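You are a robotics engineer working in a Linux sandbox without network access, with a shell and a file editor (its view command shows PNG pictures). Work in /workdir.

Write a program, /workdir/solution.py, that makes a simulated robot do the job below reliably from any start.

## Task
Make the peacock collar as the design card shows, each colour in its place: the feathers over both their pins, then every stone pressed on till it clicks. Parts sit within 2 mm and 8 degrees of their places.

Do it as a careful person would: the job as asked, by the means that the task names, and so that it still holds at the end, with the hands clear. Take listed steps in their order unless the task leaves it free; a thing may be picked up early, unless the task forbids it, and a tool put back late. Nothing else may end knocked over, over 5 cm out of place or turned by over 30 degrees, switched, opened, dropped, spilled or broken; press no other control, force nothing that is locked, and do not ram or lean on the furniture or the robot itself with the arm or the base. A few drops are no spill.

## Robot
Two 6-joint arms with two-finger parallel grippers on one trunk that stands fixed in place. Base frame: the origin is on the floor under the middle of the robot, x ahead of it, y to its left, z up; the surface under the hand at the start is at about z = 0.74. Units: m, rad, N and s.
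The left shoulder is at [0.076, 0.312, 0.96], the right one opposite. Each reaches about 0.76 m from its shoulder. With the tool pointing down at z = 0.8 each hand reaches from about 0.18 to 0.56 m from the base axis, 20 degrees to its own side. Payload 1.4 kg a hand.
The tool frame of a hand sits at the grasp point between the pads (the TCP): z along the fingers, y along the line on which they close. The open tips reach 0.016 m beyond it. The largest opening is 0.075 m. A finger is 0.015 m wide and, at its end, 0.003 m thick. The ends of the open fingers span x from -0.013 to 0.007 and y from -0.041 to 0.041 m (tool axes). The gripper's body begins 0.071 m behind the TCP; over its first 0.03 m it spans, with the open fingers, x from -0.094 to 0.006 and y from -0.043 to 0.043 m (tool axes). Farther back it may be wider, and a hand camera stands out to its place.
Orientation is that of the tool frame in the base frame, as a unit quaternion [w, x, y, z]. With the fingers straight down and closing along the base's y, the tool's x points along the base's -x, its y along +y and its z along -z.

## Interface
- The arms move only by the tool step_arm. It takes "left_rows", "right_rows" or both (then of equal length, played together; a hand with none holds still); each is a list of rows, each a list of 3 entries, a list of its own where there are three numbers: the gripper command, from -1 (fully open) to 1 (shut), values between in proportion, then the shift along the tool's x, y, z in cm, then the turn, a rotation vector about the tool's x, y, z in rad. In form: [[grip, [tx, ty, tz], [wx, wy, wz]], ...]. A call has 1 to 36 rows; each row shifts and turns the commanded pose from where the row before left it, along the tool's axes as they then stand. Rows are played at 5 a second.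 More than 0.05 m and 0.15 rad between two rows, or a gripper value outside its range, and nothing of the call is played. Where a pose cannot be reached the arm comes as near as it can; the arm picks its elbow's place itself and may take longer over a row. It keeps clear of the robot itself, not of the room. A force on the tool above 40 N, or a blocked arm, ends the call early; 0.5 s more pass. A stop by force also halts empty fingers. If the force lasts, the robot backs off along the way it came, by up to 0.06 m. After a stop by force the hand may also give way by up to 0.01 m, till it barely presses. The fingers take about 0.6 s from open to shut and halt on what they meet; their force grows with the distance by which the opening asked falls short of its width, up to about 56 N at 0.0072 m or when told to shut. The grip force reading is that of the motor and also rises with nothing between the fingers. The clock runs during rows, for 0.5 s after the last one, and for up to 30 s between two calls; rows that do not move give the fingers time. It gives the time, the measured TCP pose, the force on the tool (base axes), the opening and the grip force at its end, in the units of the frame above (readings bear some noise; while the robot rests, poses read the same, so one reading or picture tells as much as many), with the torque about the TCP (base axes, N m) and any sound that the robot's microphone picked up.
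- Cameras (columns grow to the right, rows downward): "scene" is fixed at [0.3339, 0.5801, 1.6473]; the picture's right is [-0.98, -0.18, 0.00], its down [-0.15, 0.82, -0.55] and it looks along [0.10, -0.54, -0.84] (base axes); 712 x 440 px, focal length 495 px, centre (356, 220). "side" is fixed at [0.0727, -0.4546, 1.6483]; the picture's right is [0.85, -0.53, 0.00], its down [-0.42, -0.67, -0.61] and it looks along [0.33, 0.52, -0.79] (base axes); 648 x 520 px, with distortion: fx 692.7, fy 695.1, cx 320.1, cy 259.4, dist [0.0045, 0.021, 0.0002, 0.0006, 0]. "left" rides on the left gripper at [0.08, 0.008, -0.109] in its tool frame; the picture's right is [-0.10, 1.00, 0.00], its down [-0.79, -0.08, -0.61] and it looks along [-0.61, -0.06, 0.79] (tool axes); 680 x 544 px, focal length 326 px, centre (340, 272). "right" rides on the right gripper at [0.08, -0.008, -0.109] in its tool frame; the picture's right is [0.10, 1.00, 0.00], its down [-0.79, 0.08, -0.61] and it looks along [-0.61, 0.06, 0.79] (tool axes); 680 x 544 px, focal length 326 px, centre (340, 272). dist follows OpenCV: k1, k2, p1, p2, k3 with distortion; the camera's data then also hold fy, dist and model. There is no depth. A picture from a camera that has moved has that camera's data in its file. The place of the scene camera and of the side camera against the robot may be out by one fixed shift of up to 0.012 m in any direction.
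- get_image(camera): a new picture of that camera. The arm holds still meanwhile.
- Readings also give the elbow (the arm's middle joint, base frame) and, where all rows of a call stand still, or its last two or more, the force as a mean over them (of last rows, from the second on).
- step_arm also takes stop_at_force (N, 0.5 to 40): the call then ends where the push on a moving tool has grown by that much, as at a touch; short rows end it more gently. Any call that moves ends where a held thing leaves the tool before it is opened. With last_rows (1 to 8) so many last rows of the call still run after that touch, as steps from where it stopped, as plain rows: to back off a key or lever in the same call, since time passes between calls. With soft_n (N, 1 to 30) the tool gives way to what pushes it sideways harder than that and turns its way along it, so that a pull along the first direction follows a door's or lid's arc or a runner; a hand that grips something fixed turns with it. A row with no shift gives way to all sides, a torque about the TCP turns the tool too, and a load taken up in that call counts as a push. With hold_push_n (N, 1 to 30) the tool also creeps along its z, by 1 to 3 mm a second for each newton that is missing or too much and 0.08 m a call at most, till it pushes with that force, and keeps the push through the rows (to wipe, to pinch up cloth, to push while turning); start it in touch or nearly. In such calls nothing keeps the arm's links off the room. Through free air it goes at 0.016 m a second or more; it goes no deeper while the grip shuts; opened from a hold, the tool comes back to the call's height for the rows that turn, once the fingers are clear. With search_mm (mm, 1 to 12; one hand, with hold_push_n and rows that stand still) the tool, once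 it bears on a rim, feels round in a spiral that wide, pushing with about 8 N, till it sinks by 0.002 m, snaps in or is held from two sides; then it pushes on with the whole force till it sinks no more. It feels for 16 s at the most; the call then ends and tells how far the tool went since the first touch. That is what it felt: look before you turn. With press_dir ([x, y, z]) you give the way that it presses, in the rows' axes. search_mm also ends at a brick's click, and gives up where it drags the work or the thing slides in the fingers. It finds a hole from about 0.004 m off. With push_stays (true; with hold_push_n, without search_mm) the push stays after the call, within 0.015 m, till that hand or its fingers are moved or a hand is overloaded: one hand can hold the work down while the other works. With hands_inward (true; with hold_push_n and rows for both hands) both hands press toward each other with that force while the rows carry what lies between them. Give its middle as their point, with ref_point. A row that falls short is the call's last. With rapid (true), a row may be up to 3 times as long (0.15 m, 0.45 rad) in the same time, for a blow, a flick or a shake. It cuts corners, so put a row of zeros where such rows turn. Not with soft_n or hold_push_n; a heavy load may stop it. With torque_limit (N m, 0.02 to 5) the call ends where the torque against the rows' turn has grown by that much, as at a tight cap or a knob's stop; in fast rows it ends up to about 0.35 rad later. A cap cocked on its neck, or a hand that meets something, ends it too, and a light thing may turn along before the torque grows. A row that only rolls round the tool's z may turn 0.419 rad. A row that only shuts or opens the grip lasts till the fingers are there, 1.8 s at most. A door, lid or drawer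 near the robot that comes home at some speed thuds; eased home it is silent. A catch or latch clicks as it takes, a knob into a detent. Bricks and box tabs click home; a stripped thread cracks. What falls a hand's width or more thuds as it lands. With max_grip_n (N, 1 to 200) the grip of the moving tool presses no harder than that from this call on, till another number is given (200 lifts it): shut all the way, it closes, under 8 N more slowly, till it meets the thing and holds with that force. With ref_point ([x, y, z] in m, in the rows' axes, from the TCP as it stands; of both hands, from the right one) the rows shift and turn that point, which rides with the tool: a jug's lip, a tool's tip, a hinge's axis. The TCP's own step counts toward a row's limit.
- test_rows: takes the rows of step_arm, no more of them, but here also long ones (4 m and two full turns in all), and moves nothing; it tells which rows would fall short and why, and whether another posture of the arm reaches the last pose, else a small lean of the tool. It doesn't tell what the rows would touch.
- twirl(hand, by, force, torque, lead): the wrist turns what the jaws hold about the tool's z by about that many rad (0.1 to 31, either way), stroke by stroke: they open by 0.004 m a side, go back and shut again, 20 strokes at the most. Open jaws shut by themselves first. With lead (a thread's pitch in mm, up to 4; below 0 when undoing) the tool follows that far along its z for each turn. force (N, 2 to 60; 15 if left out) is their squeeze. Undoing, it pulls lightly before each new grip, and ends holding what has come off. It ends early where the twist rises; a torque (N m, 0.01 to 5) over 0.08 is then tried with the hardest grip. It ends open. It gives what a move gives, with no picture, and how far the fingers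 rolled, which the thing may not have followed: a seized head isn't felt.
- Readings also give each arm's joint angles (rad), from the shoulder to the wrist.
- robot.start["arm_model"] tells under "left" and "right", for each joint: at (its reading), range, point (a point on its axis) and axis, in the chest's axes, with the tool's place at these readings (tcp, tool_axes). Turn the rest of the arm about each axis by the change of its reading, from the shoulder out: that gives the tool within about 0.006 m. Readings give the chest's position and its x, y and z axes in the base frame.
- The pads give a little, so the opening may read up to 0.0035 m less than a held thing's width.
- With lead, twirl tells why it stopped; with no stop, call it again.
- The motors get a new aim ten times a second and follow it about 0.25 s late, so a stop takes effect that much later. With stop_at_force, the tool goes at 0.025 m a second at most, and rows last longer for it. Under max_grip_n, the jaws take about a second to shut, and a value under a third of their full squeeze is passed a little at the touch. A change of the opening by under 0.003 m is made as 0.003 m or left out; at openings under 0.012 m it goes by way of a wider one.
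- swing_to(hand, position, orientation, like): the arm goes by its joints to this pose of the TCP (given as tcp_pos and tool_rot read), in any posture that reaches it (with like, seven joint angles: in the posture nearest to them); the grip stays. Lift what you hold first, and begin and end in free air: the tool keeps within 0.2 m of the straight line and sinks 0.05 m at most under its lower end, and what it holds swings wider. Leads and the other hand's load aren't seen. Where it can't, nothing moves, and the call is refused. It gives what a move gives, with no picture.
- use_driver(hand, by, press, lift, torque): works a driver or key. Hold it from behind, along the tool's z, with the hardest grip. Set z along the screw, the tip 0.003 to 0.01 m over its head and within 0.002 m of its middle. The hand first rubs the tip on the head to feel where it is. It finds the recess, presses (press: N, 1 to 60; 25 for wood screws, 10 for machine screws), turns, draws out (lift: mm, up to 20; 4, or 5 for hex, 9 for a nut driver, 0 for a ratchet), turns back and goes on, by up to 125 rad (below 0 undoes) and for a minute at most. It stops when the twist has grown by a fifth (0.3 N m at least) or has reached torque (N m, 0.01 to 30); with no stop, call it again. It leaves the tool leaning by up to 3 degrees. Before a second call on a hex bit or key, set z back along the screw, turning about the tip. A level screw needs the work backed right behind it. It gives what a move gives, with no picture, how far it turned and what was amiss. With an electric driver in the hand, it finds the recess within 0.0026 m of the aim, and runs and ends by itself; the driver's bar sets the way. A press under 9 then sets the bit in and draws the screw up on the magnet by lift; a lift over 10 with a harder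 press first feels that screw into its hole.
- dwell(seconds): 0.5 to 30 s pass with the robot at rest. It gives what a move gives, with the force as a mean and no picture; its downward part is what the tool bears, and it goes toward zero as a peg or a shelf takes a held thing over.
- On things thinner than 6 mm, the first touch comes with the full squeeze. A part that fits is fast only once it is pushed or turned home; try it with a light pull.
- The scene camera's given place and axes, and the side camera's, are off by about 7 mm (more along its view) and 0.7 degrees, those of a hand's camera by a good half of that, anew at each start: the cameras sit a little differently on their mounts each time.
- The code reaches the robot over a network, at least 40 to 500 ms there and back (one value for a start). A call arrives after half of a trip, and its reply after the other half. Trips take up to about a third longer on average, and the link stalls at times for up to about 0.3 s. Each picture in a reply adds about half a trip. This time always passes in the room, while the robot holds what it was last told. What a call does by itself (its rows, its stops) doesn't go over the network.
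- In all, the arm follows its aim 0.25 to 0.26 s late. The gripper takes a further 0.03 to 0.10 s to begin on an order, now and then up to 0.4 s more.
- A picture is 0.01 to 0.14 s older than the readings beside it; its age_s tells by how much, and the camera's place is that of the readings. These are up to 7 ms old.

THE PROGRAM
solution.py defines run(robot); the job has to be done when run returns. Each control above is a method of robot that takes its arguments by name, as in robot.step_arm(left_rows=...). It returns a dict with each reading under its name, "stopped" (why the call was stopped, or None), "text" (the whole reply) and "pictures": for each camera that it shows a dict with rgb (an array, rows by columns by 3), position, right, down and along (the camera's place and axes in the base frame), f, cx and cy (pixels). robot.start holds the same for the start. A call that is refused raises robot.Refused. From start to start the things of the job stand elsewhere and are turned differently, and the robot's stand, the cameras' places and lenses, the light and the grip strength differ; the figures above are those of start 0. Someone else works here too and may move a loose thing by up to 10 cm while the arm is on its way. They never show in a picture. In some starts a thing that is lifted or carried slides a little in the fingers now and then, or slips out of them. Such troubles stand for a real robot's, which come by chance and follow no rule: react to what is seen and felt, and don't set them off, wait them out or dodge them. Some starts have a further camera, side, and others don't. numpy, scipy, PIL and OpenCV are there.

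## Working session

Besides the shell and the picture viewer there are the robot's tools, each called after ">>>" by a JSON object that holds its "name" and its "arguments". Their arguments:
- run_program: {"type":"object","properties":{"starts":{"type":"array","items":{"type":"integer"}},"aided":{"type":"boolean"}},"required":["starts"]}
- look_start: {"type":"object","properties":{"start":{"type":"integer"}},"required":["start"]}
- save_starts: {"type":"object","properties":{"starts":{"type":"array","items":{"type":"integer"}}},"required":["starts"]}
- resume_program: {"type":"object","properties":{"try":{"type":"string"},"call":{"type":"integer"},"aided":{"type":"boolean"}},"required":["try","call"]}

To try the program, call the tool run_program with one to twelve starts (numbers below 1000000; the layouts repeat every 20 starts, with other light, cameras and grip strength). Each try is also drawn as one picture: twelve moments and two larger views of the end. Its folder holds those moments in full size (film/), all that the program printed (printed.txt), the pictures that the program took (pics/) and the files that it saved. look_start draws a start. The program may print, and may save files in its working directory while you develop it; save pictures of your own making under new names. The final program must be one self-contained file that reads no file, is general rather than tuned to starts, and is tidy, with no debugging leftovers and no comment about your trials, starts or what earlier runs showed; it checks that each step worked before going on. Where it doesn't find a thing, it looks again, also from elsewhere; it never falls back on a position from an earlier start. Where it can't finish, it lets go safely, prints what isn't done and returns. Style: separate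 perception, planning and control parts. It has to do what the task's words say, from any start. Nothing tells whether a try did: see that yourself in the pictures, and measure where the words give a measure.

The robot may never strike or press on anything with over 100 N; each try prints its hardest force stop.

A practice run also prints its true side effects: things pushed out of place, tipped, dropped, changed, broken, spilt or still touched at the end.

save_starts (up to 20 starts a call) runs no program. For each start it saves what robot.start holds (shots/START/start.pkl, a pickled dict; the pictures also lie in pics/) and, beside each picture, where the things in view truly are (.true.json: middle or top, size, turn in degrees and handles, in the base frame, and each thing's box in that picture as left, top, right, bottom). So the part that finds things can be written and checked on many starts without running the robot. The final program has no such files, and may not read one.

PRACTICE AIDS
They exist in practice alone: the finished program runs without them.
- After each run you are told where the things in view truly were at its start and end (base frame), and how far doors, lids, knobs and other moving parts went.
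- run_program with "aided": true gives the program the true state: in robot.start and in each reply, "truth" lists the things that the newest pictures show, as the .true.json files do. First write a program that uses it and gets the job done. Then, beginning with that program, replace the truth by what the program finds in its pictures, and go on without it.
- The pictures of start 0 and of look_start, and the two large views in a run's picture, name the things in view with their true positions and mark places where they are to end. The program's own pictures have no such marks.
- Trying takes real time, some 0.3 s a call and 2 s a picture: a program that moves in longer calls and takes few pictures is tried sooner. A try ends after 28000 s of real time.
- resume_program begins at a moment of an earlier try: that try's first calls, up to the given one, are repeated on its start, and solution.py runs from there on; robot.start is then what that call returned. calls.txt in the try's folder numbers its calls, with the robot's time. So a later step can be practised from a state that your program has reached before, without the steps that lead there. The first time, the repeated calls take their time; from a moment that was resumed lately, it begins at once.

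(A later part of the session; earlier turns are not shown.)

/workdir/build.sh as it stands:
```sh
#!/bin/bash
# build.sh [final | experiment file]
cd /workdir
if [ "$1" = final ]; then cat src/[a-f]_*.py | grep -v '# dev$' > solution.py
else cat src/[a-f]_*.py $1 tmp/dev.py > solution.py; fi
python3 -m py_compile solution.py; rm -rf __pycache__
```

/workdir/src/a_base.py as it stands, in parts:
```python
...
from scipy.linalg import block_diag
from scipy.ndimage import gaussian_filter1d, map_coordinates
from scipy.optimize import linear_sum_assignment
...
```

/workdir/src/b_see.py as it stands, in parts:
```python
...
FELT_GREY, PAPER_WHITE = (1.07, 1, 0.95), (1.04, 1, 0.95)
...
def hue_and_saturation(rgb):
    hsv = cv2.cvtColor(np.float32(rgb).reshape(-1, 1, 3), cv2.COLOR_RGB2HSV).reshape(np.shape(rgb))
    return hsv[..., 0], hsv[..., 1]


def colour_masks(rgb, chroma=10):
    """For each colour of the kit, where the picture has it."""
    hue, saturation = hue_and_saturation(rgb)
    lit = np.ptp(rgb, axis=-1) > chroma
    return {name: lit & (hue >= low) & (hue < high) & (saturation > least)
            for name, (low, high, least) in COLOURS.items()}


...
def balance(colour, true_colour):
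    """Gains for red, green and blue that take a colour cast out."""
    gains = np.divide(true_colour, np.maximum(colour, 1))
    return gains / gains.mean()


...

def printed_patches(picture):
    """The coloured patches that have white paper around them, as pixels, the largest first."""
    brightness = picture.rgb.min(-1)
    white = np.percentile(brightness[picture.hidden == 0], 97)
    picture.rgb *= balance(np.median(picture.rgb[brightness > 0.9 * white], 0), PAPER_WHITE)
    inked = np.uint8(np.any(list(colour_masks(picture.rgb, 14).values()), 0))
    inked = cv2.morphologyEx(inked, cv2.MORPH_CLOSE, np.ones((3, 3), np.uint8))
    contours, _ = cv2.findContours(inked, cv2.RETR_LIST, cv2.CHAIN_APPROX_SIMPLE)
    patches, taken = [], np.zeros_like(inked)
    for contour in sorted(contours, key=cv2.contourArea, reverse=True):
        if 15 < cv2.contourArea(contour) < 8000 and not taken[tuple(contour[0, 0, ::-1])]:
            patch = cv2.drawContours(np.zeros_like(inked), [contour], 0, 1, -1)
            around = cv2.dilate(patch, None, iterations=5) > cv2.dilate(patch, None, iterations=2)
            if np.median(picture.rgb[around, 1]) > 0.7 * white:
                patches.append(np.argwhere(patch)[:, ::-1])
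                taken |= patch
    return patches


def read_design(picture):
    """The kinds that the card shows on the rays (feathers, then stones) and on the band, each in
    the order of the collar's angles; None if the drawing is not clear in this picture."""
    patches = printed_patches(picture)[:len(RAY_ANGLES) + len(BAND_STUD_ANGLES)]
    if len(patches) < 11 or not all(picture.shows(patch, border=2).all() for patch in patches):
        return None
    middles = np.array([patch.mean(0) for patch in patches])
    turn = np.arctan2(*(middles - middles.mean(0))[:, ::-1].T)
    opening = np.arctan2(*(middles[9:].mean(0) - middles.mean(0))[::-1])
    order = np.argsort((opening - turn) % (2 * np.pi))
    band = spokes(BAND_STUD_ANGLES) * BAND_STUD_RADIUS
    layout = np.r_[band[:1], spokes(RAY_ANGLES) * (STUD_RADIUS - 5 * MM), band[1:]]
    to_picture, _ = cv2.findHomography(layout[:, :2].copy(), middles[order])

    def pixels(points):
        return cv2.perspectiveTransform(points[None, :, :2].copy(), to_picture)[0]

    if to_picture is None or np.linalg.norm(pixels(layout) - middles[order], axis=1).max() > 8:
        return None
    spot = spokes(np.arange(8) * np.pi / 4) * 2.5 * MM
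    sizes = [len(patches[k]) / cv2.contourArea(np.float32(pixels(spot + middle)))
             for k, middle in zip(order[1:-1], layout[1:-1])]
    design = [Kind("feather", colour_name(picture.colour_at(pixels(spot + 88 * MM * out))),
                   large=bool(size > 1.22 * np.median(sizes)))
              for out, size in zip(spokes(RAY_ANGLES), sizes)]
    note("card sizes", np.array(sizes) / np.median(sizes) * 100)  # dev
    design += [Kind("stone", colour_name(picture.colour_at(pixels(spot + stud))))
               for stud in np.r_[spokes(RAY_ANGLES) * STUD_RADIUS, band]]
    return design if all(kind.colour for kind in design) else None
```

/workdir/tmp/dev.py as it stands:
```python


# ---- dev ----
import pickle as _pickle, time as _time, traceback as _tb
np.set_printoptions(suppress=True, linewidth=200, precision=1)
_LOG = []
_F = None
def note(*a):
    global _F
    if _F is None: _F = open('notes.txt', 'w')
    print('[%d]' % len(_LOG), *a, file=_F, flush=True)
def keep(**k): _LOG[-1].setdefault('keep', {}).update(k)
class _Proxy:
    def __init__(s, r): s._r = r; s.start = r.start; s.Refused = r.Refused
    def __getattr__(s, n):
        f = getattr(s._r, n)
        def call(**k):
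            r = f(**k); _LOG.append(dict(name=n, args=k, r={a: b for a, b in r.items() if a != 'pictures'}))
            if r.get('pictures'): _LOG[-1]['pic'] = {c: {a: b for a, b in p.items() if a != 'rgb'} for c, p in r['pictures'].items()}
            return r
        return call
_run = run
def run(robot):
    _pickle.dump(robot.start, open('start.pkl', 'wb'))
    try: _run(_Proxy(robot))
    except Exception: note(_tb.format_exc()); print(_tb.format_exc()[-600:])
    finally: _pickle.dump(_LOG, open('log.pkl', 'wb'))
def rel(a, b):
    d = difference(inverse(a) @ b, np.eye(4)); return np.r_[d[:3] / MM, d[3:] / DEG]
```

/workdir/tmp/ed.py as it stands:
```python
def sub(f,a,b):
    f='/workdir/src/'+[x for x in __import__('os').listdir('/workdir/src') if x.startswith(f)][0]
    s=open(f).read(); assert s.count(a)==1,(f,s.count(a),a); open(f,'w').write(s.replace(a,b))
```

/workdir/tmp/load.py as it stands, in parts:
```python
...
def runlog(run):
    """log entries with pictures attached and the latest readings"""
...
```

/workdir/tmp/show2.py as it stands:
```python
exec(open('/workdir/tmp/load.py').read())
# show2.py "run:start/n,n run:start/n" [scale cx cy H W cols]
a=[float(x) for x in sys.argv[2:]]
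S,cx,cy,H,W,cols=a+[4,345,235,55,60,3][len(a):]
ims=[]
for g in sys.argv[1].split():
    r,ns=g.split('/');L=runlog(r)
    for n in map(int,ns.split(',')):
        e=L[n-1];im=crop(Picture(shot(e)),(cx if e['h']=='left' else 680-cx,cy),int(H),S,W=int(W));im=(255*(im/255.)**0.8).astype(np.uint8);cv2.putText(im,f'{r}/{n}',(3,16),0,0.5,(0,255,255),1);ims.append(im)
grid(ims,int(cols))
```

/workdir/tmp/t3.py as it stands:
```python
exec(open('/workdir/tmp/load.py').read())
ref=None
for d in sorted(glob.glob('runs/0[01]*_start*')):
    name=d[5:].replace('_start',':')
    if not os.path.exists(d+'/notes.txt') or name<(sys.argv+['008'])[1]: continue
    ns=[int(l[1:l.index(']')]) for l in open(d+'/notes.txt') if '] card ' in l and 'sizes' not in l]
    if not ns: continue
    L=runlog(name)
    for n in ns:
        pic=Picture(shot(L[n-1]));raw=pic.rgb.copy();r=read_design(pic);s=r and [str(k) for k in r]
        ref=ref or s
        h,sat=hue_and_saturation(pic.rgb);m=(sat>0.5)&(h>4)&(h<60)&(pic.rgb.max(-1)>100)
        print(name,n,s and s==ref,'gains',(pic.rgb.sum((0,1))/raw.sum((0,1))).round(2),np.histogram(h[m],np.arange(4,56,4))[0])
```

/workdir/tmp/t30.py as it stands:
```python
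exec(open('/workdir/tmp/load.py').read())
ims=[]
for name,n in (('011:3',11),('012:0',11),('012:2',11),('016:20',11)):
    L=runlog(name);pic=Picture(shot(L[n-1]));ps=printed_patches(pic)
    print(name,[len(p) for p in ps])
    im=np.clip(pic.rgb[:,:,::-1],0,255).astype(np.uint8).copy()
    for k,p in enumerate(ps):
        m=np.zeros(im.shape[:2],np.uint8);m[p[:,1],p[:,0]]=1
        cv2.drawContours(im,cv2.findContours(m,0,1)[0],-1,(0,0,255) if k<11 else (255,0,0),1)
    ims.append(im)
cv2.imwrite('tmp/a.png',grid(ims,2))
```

View /workdir/tmp/a.png

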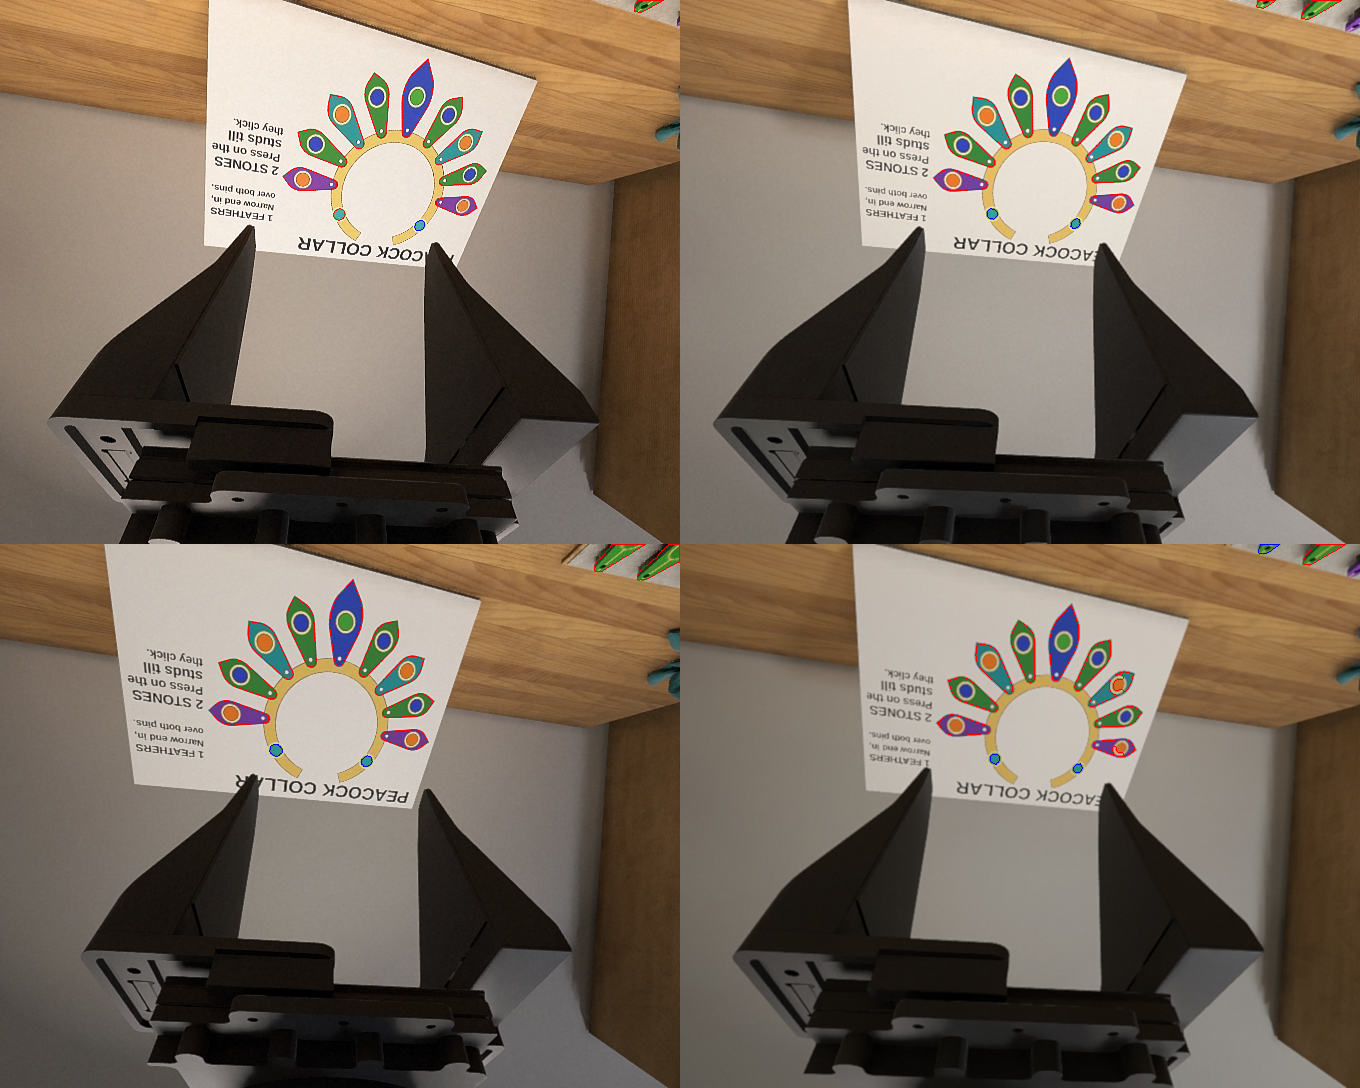

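```bash
cd /workdir; cat > tmp/e.py <<'E'
exec(open('/workdir/tmp/ed.py').read())
s=open('/workdir/src/b_see.py').read()
a=s.index('def printed_patches');b=s.index('def read_design')
s=s[:a]+'''def printed_patches(picture):
    """The feathers and stones of the card's drawing, as pixels, the largest first."""
    brightness = picture.rgb.min(-1)
    white = np.percentile(brightness[picture.hidden == 0], 97)
    picture.rgb *= balance(np.median(picture.rgb[brightness > 0.9 * white], 0), PAPER_WHITE)
    hue, saturation = hue_and_saturation(picture.rgb)
    inked = cv2.morphologyEx(np.uint8(saturation > 0.25), cv2.MORPH_CLOSE, np.ones((3, 3)))
    _, labels = cv2.connectedComponents(inked)
    masks = colour_masks(picture.rgb, 20)
    votes = np.bincount(labels[masks["green"] | masks["blue"] | masks["purple"]], minlength=2)
    drawing = binary_fill_holes(labels == 1 + votes[1:].argmax())
    band = cv2.morphologyEx(np.uint8((hue > 32) & (hue < 65)), cv2.MORPH_OPEN, np.ones((5, 5)))
    parts = np.uint8(drawing & (cv2.dilate(band, None) == 0))
    count, labels = cv2.connectedComponents(cv2.morphologyEx(parts, cv2.MORPH_OPEN, np.ones((5, 5))))
    return sorted((np.argwhere(labels == k)[:, ::-1] for k in range(1, count)), key=len)[::-1]


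'''+s[b:]
open('/workdir/src/b_see.py','w').write(s)
sub('a','import gaussian_filter1d, map','import binary_fill_holes, gaussian_filter1d, map')
E
python3 tmp/e.py; sed -i "s/cv2.imwrite('tmp\/a.png',grid(ims,2))/grid(ims,2)/" tmp/t30.py; python3 tmp/t30.py; python3 tmp/t3.py
```

```text
011:3 [1541, 1086, 1084, 1007, 906, 869, 773, 656, 564, 103, 74]
012:0 [1556, 1052, 1021, 927, 894, 812, 774, 648, 578, 71, 58]
012:2 [1904, 1308, 1273, 1160, 1104, 998, 924, 786, 673, 102, 73]
016:20 [1491, 1001, 967, 888, 864, 765, 716, 620, 525, 66, 58]
011:3 11 True gains [0.99 0.98 1.03] [    0     0     1     1     0  5693 48367  3899    28  1283   228     4]
012:0 11 True gains [1.   0.99 1.01] [    0     0     0     0     0  2203 39954 12610     3  1584     9     7]
012:1 11 True gains [0.95 0.99 1.05] [    0     0     0     0     4  2335 44663 10171     4  1718     2     7]
012:12 11 True gains [0.9  1.01 1.09] [    0     0     0     0     0  4066 35734 13799   159  1901    13     3]
012:12 13 True gains [0.91 1.01 1.08] [    0     0     0     0     0  5563 38881 12828   142  1625     4     8]
012:12 15 True gains [0.9  1.01 1.09] [    0     0     0     0     0  3855 35789 15145   136  1667    17     6]
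012:12 17 True gains [0.91 1.01 1.09] [    0     0     0     0     0  6419 34078 10155   100  1420     5     6]
012:2 11 True gains [0.95 0.99 1.06] [    0     0     0     0     0  4269 34366  8076    25  1957    11     9]
012:4 11 None gains [0.92 0.99 1.09] [    0     0     0     0    10  3248 38614 12638    56  1634    23    11]
012:5 11 True gains [0.94 1.   1.06] [    0     0     0     0    12  5500 31152  5308    99  1941     4     1]
013:5 10 True gains [0.99 0.98 1.02] [    0     0     0     0   383 35233 17513    66    63  2028    16     2]
014:2 11 True gains [0.9 1.  1.1] [    0     0     0     0     2  3528 37916  9694   151  1983    12     3]
014:5 11 True gains [0.96 1.   1.04] [    0     1     0     1     2  8319 38919  3390    65  2020    34     1]
016:20 11 True gains [0.94 1.01 1.06] [    0     0     0     0     0  1336 43518 11643     1  1540    43    14]
016:20 13 True gains [0.94 1.01 1.06] [    0     0     0     0     0  1010 42908 16141     7  1386    47    19]
016:20 15 True gains [0.94 1.01 1.06] [    0     0     0     0     0   773 42088 14843     2  1254    36    17]
016:20 17 True gains [0.94 1.01 1.06] [    0     0     0     0     0  1998 40316 11601    25  1264    49    16]
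016:21 11 True gains [0.91 0.99 1.1 ] [    0     0     0     0     1  1385 40848 12844   120  1789     8     3]
```

View /workdir/tmp/a.png

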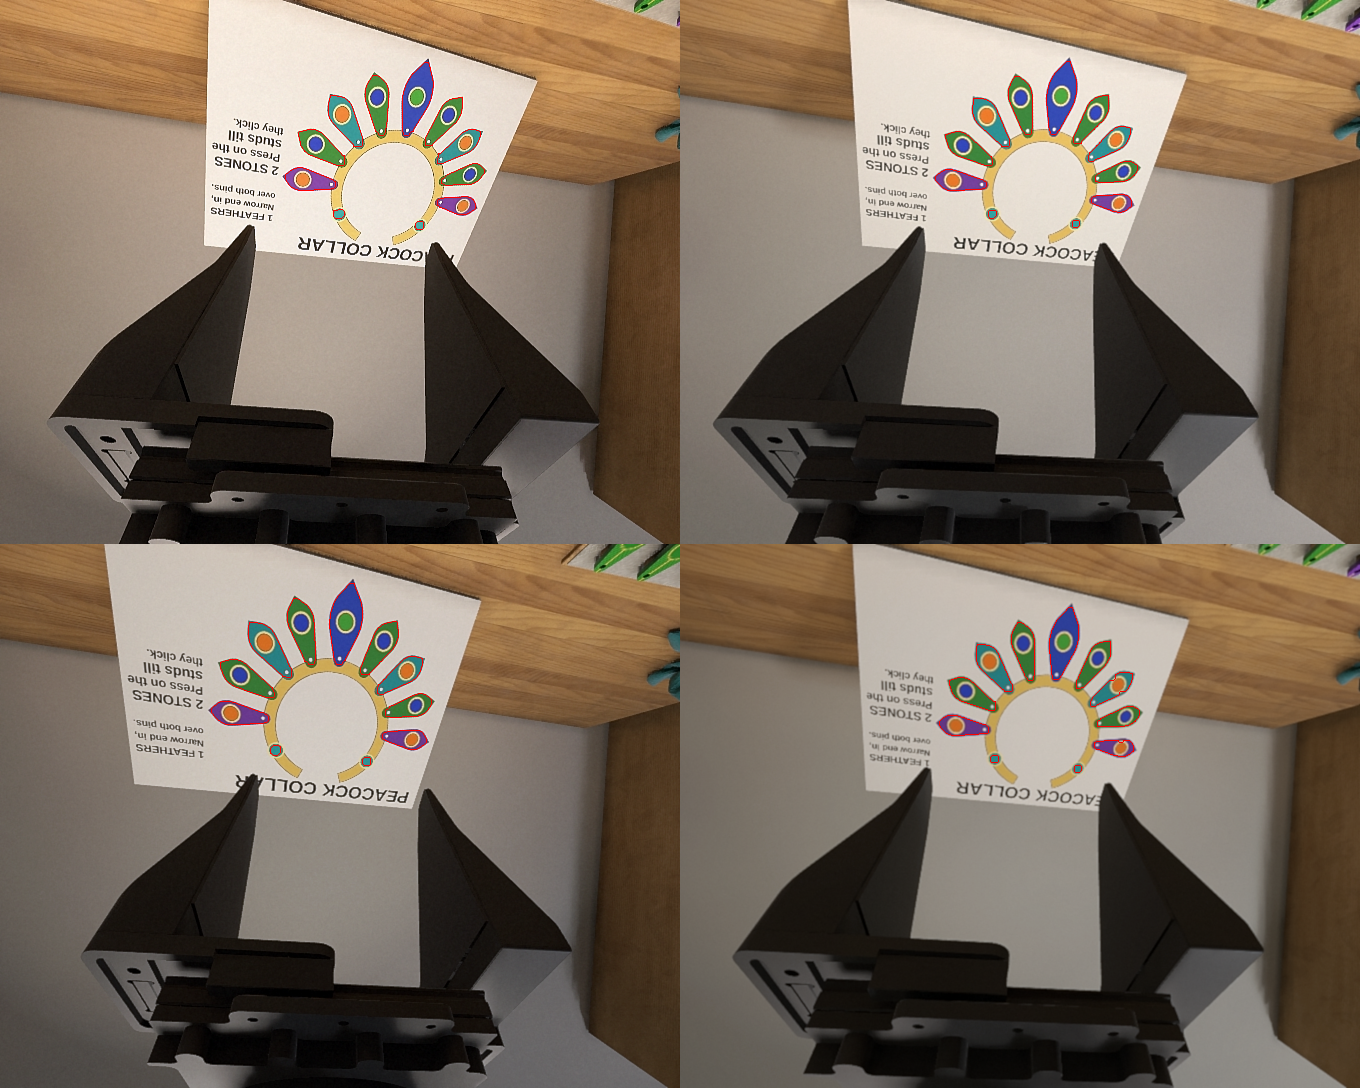

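```bash
cd /workdir; sed -i "s/for name,n in .*/for name,n in (('012:4',11),('016:20',13)):/" tmp/t30.py; sed -i "s/ims.append(im)/ims.append(cv2.resize(im[20:280,200:540],None,fx=2,fy=2))/" tmp/t30.py; python3 tmp/t30.py
```

```text
012:4 [143983, 1589, 1024, 1010, 927, 903, 838, 804, 705, 675, 135, 81, 78, 21]
016:20 [1403, 887, 833, 827, 734, 713, 632, 614, 514, 58, 47]
```

View /workdir/tmp/a.png

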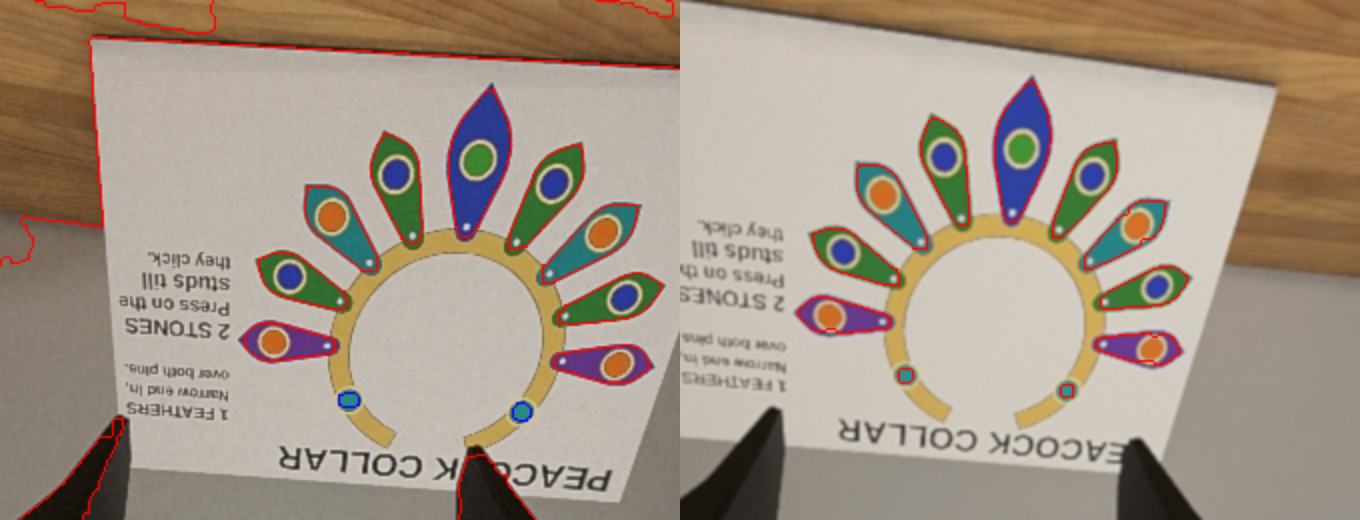

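```bash
cd /workdir; cat > tmp/e.py <<'E'
exec(open('/workdir/tmp/ed.py').read())
sub('b','''    inked = cv2.morphologyEx(np.uint8(saturation > 0.25), cv2.MORPH_CLOSE, np.ones((3, 3)))
    _, labels = cv2.connectedComponents(inked)
''','''    inked = np.uint8((saturation > 0.25) & (np.ptp(picture.rgb, axis=-1) > 20))
    _, labels = cv2.connectedComponents(cv2.morphologyEx(inked, cv2.MORPH_CLOSE, np.ones((5, 5))))
''')
E
python3 tmp/e.py; python3 tmp/t30.py; python3 tmp/t3.py | cut -c1-20; grep -n "teal stone on the band" runs/016_start21/notes.txt
```

```text
012:4 [1592, 1026, 1010, 930, 906, 841, 807, 708, 678, 81, 78]
016:20 [1407, 887, 833, 830, 736, 718, 632, 614, 526, 58, 47]
011:3 11 True gains 
012:0 11 True gains 
012:1 11 True gains 
012:12 11 None gains
012:12 13 None gains
012:12 15 None gains
012:12 17 None gains
012:2 11 True gains 
012:4 11 True gains 
012:5 11 True gains 
013:5 10 True gains 
014:2 11 None gains 
014:5 11 True gains 
016:20 11 True gains
016:20 13 True gains
016:20 15 True gains
016:20 17 True gains
016:21 11 None gains
341:[240] == right teal stone on the band's right stud try 1 from [ 429.7 -256.4  754.6]
375:[265] == right teal stone on the band's right stud try 2 from [ 432.7 -254.3  754.6]
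484:[356] == left teal stone on the band's left stud try 1 from [400.  334.1 753.7]
503:[374] == left teal stone on the band's right stud try 3 from [421.9  63.2 753.6]
515:[378] == left teal stone on the band's right stud try 4 from [422.   73.4 753.3]
524:[382] == left teal stone on the band's right stud try 5 from [420.7  73.4 753.3]
532:[386] == left teal stone on the band's right stud try 6 from [422.   74.2 753.3]
542:[390] == left teal stone on the band's right stud try 7 from [421.8  73.8 753.4]
551:[394] == left teal stone on the band's right stud try 8 from [419.4  73.3 753.4]
575:[398]   sits? teal stone on the band's left stud (np.float64(0.78), 35, array([0.3, 0.7, 0.4, 0.2, 0.3, 0.1]))
```

```bash
cd /workdir; sed -i "s/for name,n in .*/for name,n in (('012:12',11),('016:21',11),('014:2',11),('012:12',13)):/" tmp/t30.py; python3 tmp/t30.py
```

```text
012:12 [1912, 1234, 1203, 1109, 1068, 976, 946, 843, 802, 136, 95, 95]
016:21 [1694, 1137, 1060, 1047, 958, 925, 825, 803, 691, 279, 112, 96, 73, 35]
014:2 [1935, 1300, 1212, 1198, 1087, 1032, 942, 898, 786, 395, 198, 190, 169, 98, 95, 41, 25]
012:12 [1653, 1110, 1016, 1005, 921, 864, 793, 741, 639, 230, 119, 80, 74, 42, 36]
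```

View /workdir/tmp/a.png

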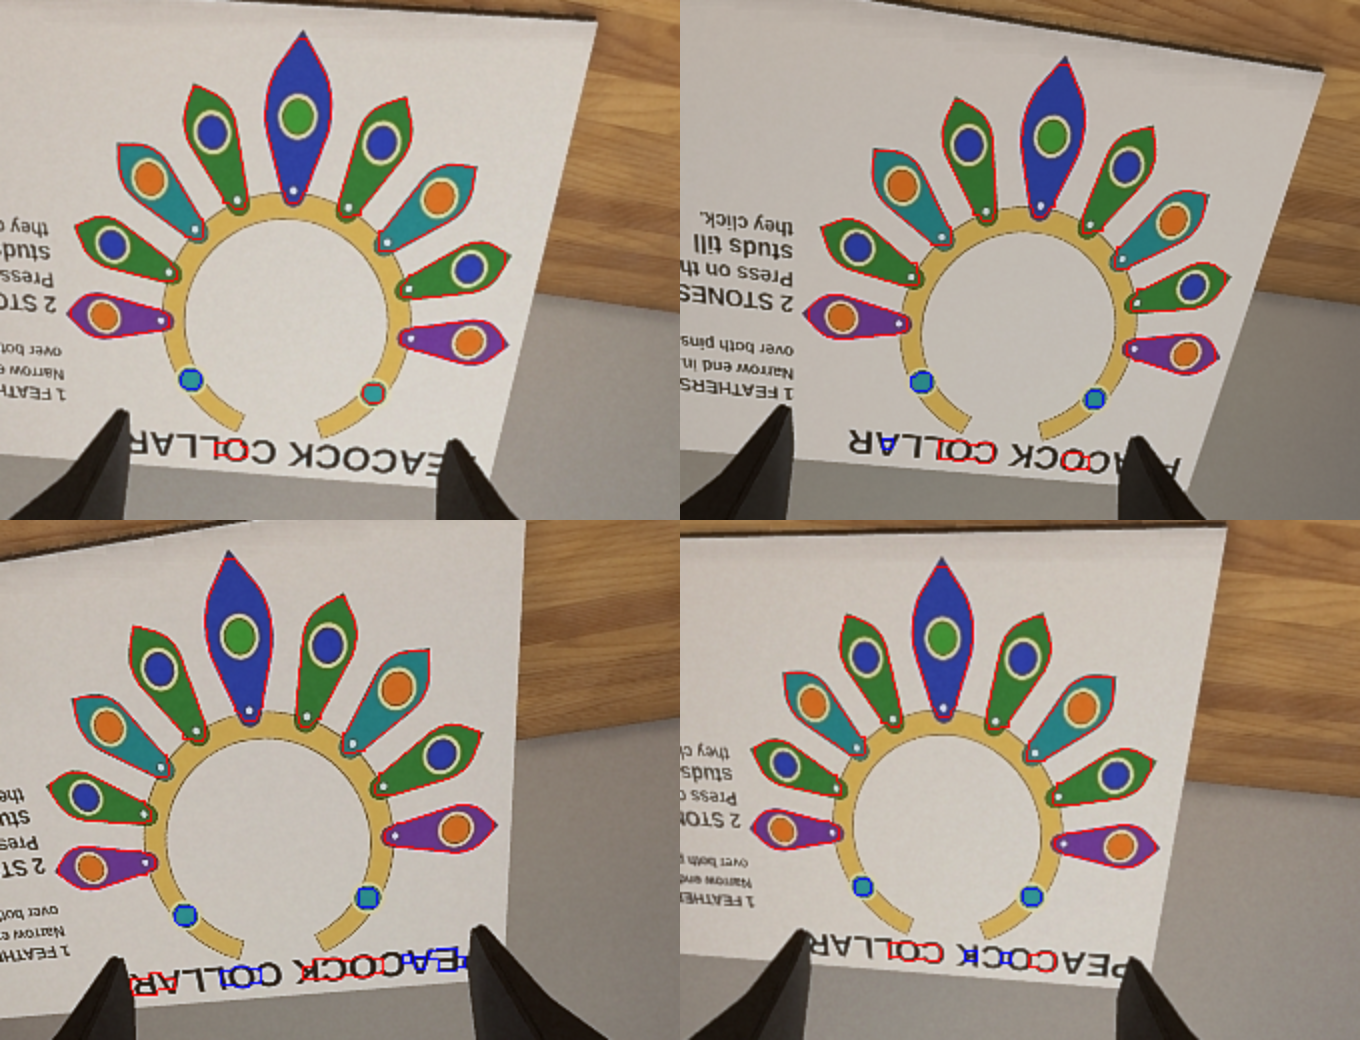

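```bash
cd /workdir; cat > tmp/e.py <<'E'
s=open('/workdir/src/b_see.py').read()
a=s.index('def printed_patches');b=s.index('def read_design')
s=s[:a]+'''def printed_patches(picture):
    """The feathers and stones of the card's drawing, as pixels, the largest first."""
    def cleaned(mask, how):
        return cv2.morphologyEx(np.uint8(mask), how, np.ones((5, 5), np.uint8))

    brightness = picture.rgb.min(-1)
    white = np.percentile(brightness[picture.hidden == 0], 97)
    picture.rgb *= balance(np.median(picture.rgb[brightness > 0.9 * white], 0), PAPER_WHITE)
    hue, saturation = hue_and_saturation(picture.rgb)
    masks = colour_masks(picture.rgb, 0.15 * white)
    yellow = (hue > 32) & (hue < 65) & (saturation > 0.25) & (picture.rgb[..., 0] > 0.6 * white)
    coloured = np.any(list(masks.values()), 0)
    _, labels = cv2.connectedComponents(cleaned(coloured | yellow, cv2.MORPH_CLOSE))
    votes = np.bincount(labels[coloured & ~masks["orange"]], minlength=2)  # wood is orange too
    drawing = binary_fill_holes(labels == 1 + votes[1:].argmax())
    band = cv2.dilate(cleaned(yellow, cv2.MORPH_OPEN), None) > 0
    count, labels = cv2.connectedComponents(cleaned(drawing & ~band, cv2.MORPH_OPEN))
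    patches = [np.argwhere(labels == k)[:, ::-1] for k in range(1, count)
               if coloured[labels == k].mean() > 0.3]
    return sorted(patches, key=len, reverse=True)


'''+s[b:]
open('/workdir/src/b_see.py','w').write(s)
E
python3 tmp/e.py; python3 tmp/t30.py; python3 tmp/t3.py | cut -c1-20; sed -n 335,392p runs/016_start21/notes.txt | cut -c1-220
```

```text
012:12 [1911, 1232, 1221, 1107, 1081, 991, 961, 843, 802, 110, 106]
016:21 [1695, 1147, 1062, 1050, 977, 919, 812, 809, 685, 112, 93]
014:2 [1927, 1317, 1201, 1201, 1105, 1032, 934, 909, 782, 135, 116]
012:12 [1658, 1122, 1024, 1020, 937, 866, 796, 757, 637, 91, 88]
011:3 11 True gains 
012:0 11 True gains 
012:1 11 True gains 
012:12 11 True gains
012:12 13 True gains
012:12 15 True gains
012:12 17 True gains
012:2 11 True gains 
012:4 11 True gains 
012:5 11 True gains 
013:5 10 True gains 
014:2 11 True gains 
014:5 11 True gains 
016:20 11 True gains
016:20 13 True gains
016:20 15 True gains
016:20 17 True gains
016:21 11 True gains
[234]   collar 0.97 234 [-0.1  0.2 -0.7  0.1  0.2  0.6]
[234]   PART-SLOT [ 0.6  0.3  0.8 -0.3 -1.3 -0.4] lead [0. 0.]
[235]   press 12 [-0.8, -0.6, 10.6] [-2.  2.  2.  0. -4.  2.] [-0.8 -0.6 -1.4]
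[236]   HEARD snap
[236]   press 18 [-0.9, 0.6, 15.8] [-2.  4.  5. -7. -5.  2.] [-0.5 -0.2 -3.1]
[240]    -> True
[240] == right teal stone on the band's right stud try 1 from [ 429.7 -256.4  754.6]
[241]   move right dq [-0.3  3.3  1.4 -0.3  1.6 -2.1] dx [-0.9 -0.6 -1.5] lag [  5.2  12.1  11.  -12.4   6.7   8. ] F 1.3
[242]     teal stone 1.0 59 [ 435.6 -253.5  750.6    0.    -0.4   -6.6]
[243]   move right dq [-0.1  4.7 -3.7  3.7  0.9  1.8] dx [-0.2 -0.1 -1. ] lag [  5.2  11.7  10.8 -12.4   6.5   8.2] F 0.6
[244]   before grip 0.64 38 [-0.9  0.  -1. ] [ 0.7 -0.1 -0.   0.   0.   0. ] -3.5
[245]   width 0.0153 51.3 [1. 0. 1. 0. 0. 0.] pitch 0.35 elbow 2.066
[247]   move right dq [-1.1 -7.3 10.2 -7.8 -4.4  0.9] dx [-0.1  0.1  1.1] lag [  5.2  11.1  11.3 -12.9   6.4   8. ] F 1.1
[248]   held (0.54, 21, array([-0.4,  0.3,  0.5, -0. , -2. , -0. ])) None
[248]   collar 0.89 184 [ 0.3  0.2 -0.3 -0.1  0.1  0.3]
[249]   move right dq [ -0.9  -2.2 -18.7  21.7  -2.    2.5] dx [0.8 0.4 5.6] lag [  5.3  12.   10.3 -11.9   7.    7.9] F 4.2
[250]   held (0.67, 26, array([ 1. , -0.2,  0.1,  0. , -1.9, -0. ])) (0.75, 30, array([ 6.5,  0. , -3.7, -0.1, -7.1,  0. ]))
[250]   collar 0.89 176 [ 0.3  0.2 -0.2 -0.   0.1  0.1]
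[250]   PART-SLOT [ 1.4 -0.2  4.4  0.2 -1.9 -0.2] lead [0. 0.]
[251]   move right dq [ -1.6   7.7 -28.   22.8  -2.7   2. ] dx [1.4 0.4 3.1] lag [  5.3  12.   10.3 -11.9   7.    7.9] F 4.4
[252]   held (0.57, 21, array([ 1. , -0.1, -0.6, -0. , -1.2,  0. ])) (0.82, 33, array([ 5.7,  0.2, -4.1, -0.1, -6.1,  0. ]))
[252]   collar 0.88 177 [ 0.9  0.2 -0.7 -0.   0.1  0.4]
[252]   PART-SLOT [ 5.1  0.2 -1.8  0.  -6.1 -0.6] lead [-0.7  0.1]
[253]   move right dq [ -0.3   6.2 -22.9  24.9   1.3   2.8] dx [-1.  -0.8  2.7] lag [  5.3  12.   10.3 -11.9   7.    7.9] F 1.4
[254]   held (0.76, 31, array([-0.1,  0.1, -0.1, -0. ,  0.5, -0. ])) (0.76, 31, array([ 0. ,  0.1, -0.3, -0. ,  0.6,  0. ]))
[254]   collar 0.89 206 [ 0.5  0.3 -0.3  0.1  0.1  0.3]
[254]   PART-SLOT [-4.8 -0.2  1.4 -0.2  0.9 -0.5] lead [-2.4  0. ]
[255]   move right dq [ 0.   5.3 -3.7 15.8  1.9  3.1] dx [-3.3 -1.9 -1.6] lag [  5.3  12.   10.3 -11.9   7.    7.9] F 4.3
[256]   held (0.78, 32, array([-0.1,  0. ,  0.2, -0. , -1.6, -0. ])) (0.78, 32, array([-0.3, -0. ,  0.5, -0. , -2.3, -0. ]))
[256]   collar 0.89 207 [ 0.8 -0.2 -0.8  0.   0.1  0.3]
[256]   PART-SLOT [-6.4  0.4 -2.2 -0.1 -0.7 -0.5] lead [-1.2  0.1]
[256] INTERRUPTED the right hand does not reach [ 0.5 -0.1  0.8]
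[258]   move right dq [ 1.1  1.  -1.6  1.7  1.5 -3. ] dx [ 0.  0. -0.] lag [  5.3  12.   10.3 -11.9   7.    7.9] F 1.6
[262]   move right dq [-0.4  1.1 -1.5 -1.2 -3.8 -3.8] dx [ 0.3  0.5 -0.1] lag [  5.3  12.   10.3 -11.9   7.    7.9] F 0.7
[263]   collar 0.98 169 [ 1.2 -1.2 -0.4 -0.1  0.2  0.1]
[263]     orange stone 0.58 26 [612.8 -25.2 750.8  11.6   9.4   0.3]
[263]    -> False
[263] == right orange stone on ray 1 try 1 from [608.  -26.  754.9]
[264]   move right dq [ -0.8   6.4 -16.8   8.5  -2.3  -1.3] dx [1.4 0.4 1.2] lag [  5.4  11.9  10.5 -11.7   7.5   8.4] F 0.9
[265]    -> False
[265] == right teal stone on the band's right stud try 2 from [ 432.7 -254.3  754.6]
[266]   move right dq [ 1.1  0.3 -4.   2.2  3.   3.5] dx [1.  0.2 0.8] lag [  5.5  11.1  11.5 -12.7   7.8   8.5] F 1.7
[267]    -> False
[268]   move right dq [ 8.3  5.3 -0.5 -1.5  3.3  4.4] dx [ 1.4  0.8 -1. ] lag [  5.3  11.   12.  -13.    7.4   8.1] F 1.1
[268] == left blue stone on ray 2 try 1 from [422.9 188.3 753.3]
[269]   move left dq [ 0.2 -0.   1.9 -1.   2.  -2.2] dx [-0.3  0.5 -0.4] lag [  4.6  14.4   7.7 -12.2   7.5   5.9] F 0.7
[270]     blue stone 1.0 38 [368.7 189.1 755.3   0.   -0.2   3.1]
[270]     blue stone 1.0 59 [421.8 189.1 757.4   0.    0.1   8.6]
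[270]     green stone 0.98 58 [422.1 237.8 758.1  -0.1   0.1  -5.6]
[270]     orange stone 0.85 50 [424.2 282.8 755.3   0.6  -0.9  -1.1]
[270]     teal stone 0.53 31 [419.4  67.  747.5  43.1   4.2 -12.1]
[271]   move left dq [-0.5  0.4 -5.9  6.3 -1.2  1.7] dx [ 0.6 -0.3  1.1] lag [  4.5  14.4   7.5 -12.1   7.3   6.2] F 0.6
[272]   before grip 1.0 59 [-0.7  0.2  1.1] [ 1.4 -0.3  0.   0.   0.   0. ] -0.2
[273]   move left dq [-2.3  2.1  1.  -4.3 -3.3 -4. ] dx [ 0.4  0.4 -1. ] lag [  4.6  14.4   8.2 -12.9   7.4   6. ] F 0.5
[274]   before grip 0.98 58 [ 1.6  0.8 -1. ] [-1.4 -0.2 -0.   0.   0.   0. ] -1.8
[275]   width 0.015 50.8 [-1.7  0.   1.   0.   0.   0. ] pitch 0.1 elbow 1.681
[277]   move left dq [  1.    2.8 -10.    4.5  -1.1  -3.3] dx [ 1.2 -1.2  1.1] lag [  4.6  14.4   8.2 -12.9   7.4   6. ] F 0.1
[278]   held (0.89, 33, array([ 0.8, -0.1,  0.3,  0. , -0.6, -0. ])) (0.89, 33, array([ 0.4, -0.1,  0.9,  0. , -0.9, -0. ]))
```

```bash
cd /workdir; cat > tmp/t31.py <<'E'
exec(open('/workdir/tmp/load.py').read())
L=runlog('016:21')
for e in L[240:268]:
    r=e['r'];t=[(x['name'],np.round(x['centre'],4).tolist(),x.get('tilt')) for x in r.get('truth',[]) if 'teal' in x['name'] and 'stone' in x['name']]
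    print(e['n'],e['name'],np.round(r.get('right_joint angles',[0]),2),r.get('right_gripper_width'),r.get('right_tcp_pos'),t)
E
python3 tmp/t31.py; python3 tmp/show2.py "016:21/256,263,265,267" 1 340 272 272 340 2
```

```text
241 step_arm [ 0.12  0.44  0.    2.03  0.34  1.62 -0.08] 0.034 [0.4267, -0.2696, 0.8023] []
242 get_image [0] None None []
243 step_arm [ 0.12  0.52  0.    2.06  0.22  1.62 -0.07] 0.034 [0.4295, -0.2667, 0.7728] []
244 get_image [0] None None []
245 step_arm [ 0.12  0.52  0.    2.07  0.22  1.62 -0.07] 0.0153 [0.429, -0.2667, 0.7723] []
246 step_arm [ 0.12  0.46  0.    2.03  0.33  1.62 -0.07] 0.0153 [0.428, -0.2664, 0.7982] []
247 step_arm [ 0.48  1.    0.    1.1   0.7   1.61 -0.07] 0.0153 [0.532, -0.0695, 0.7914] []
248 get_image [0] None None []
249 step_arm [ 0.48  1.07  0.    0.99  0.77  1.62 -0.07] 0.0153 [0.5341, -0.0685, 0.782] []
250 get_image [0] None None []
251 step_arm [ 0.48  1.12  0.    0.9   0.84  1.62 -0.07] 0.0153 [0.5337, -0.0685, 0.78] []
252 get_image [0] None None []
253 step_arm [ 0.48  1.27  0.    0.59  1.13  1.62 -0.07] 0.0153 [0.5271, -0.0727, 0.7843] []
254 get_image [0] None None []
255 step_arm [ 0.48  1.26  0.    0.62  1.1   1.62 -0.07] 0.0153 [0.5257, -0.0727, 0.7805] []
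256 get_image [0] None None []
257 get_image [0] None None []
258 step_arm [ 0.12  0.63  0.    1.84  0.52  1.62 -0.08] 0.0153 [0.4272, -0.2673, 0.7765] []
259 step_arm [ 0.12  0.63  0.    1.84  0.52  1.62 -0.08] 0.0153 [0.4275, -0.2681, 0.7771] []
260 step_arm [ 0.12  0.63  0.    1.84  0.52  1.62 -0.08] 0.0241 [0.4275, -0.2683, 0.777] []
261 step_arm [ 0.12  0.58  0.    1.8   0.63  1.62 -0.08] 0.0241 [0.4252, -0.2679, 0.8029] []
262 step_arm [0.52 0.88 0.   1.03 0.93 1.78 0.42] 0.0241 [0.5108, -0.064, 0.8617] []
263 get_image [0] None None []
264 step_arm [0.38 1.17 0.   0.78 0.6  1.4  0.06] 0.0343 [0.6129, -0.0446, 0.8047] []
265 get_image [0] None None []
266 step_arm [ 0.12  0.44  0.    2.03  0.32  1.62 -0.07] 0.0343 [0.431, -0.267, 0.8035] []
267 get_image [0] None None []
268 step_arm [-0.79 -0.05  0.    2.    1.12  1.6  -0.26] 0.0751 [0.2127, -0.4774, 0.9482] []
```

View /workdir/tmp/a.png

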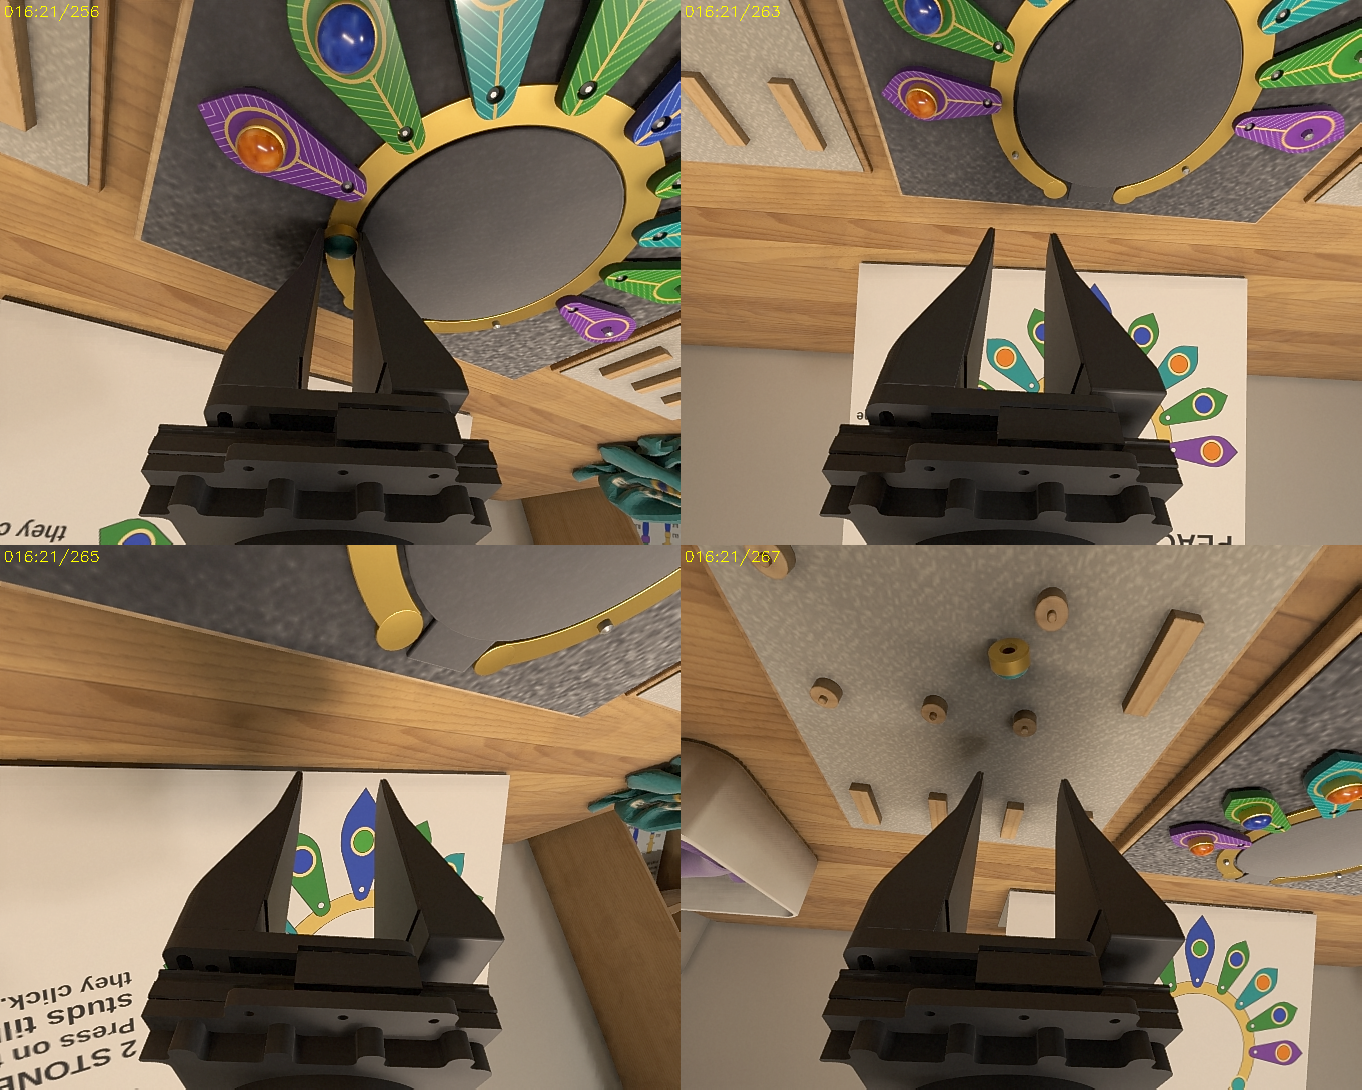

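```bash
cd /workdir; ./build.sh
```

```text
(no output)
```

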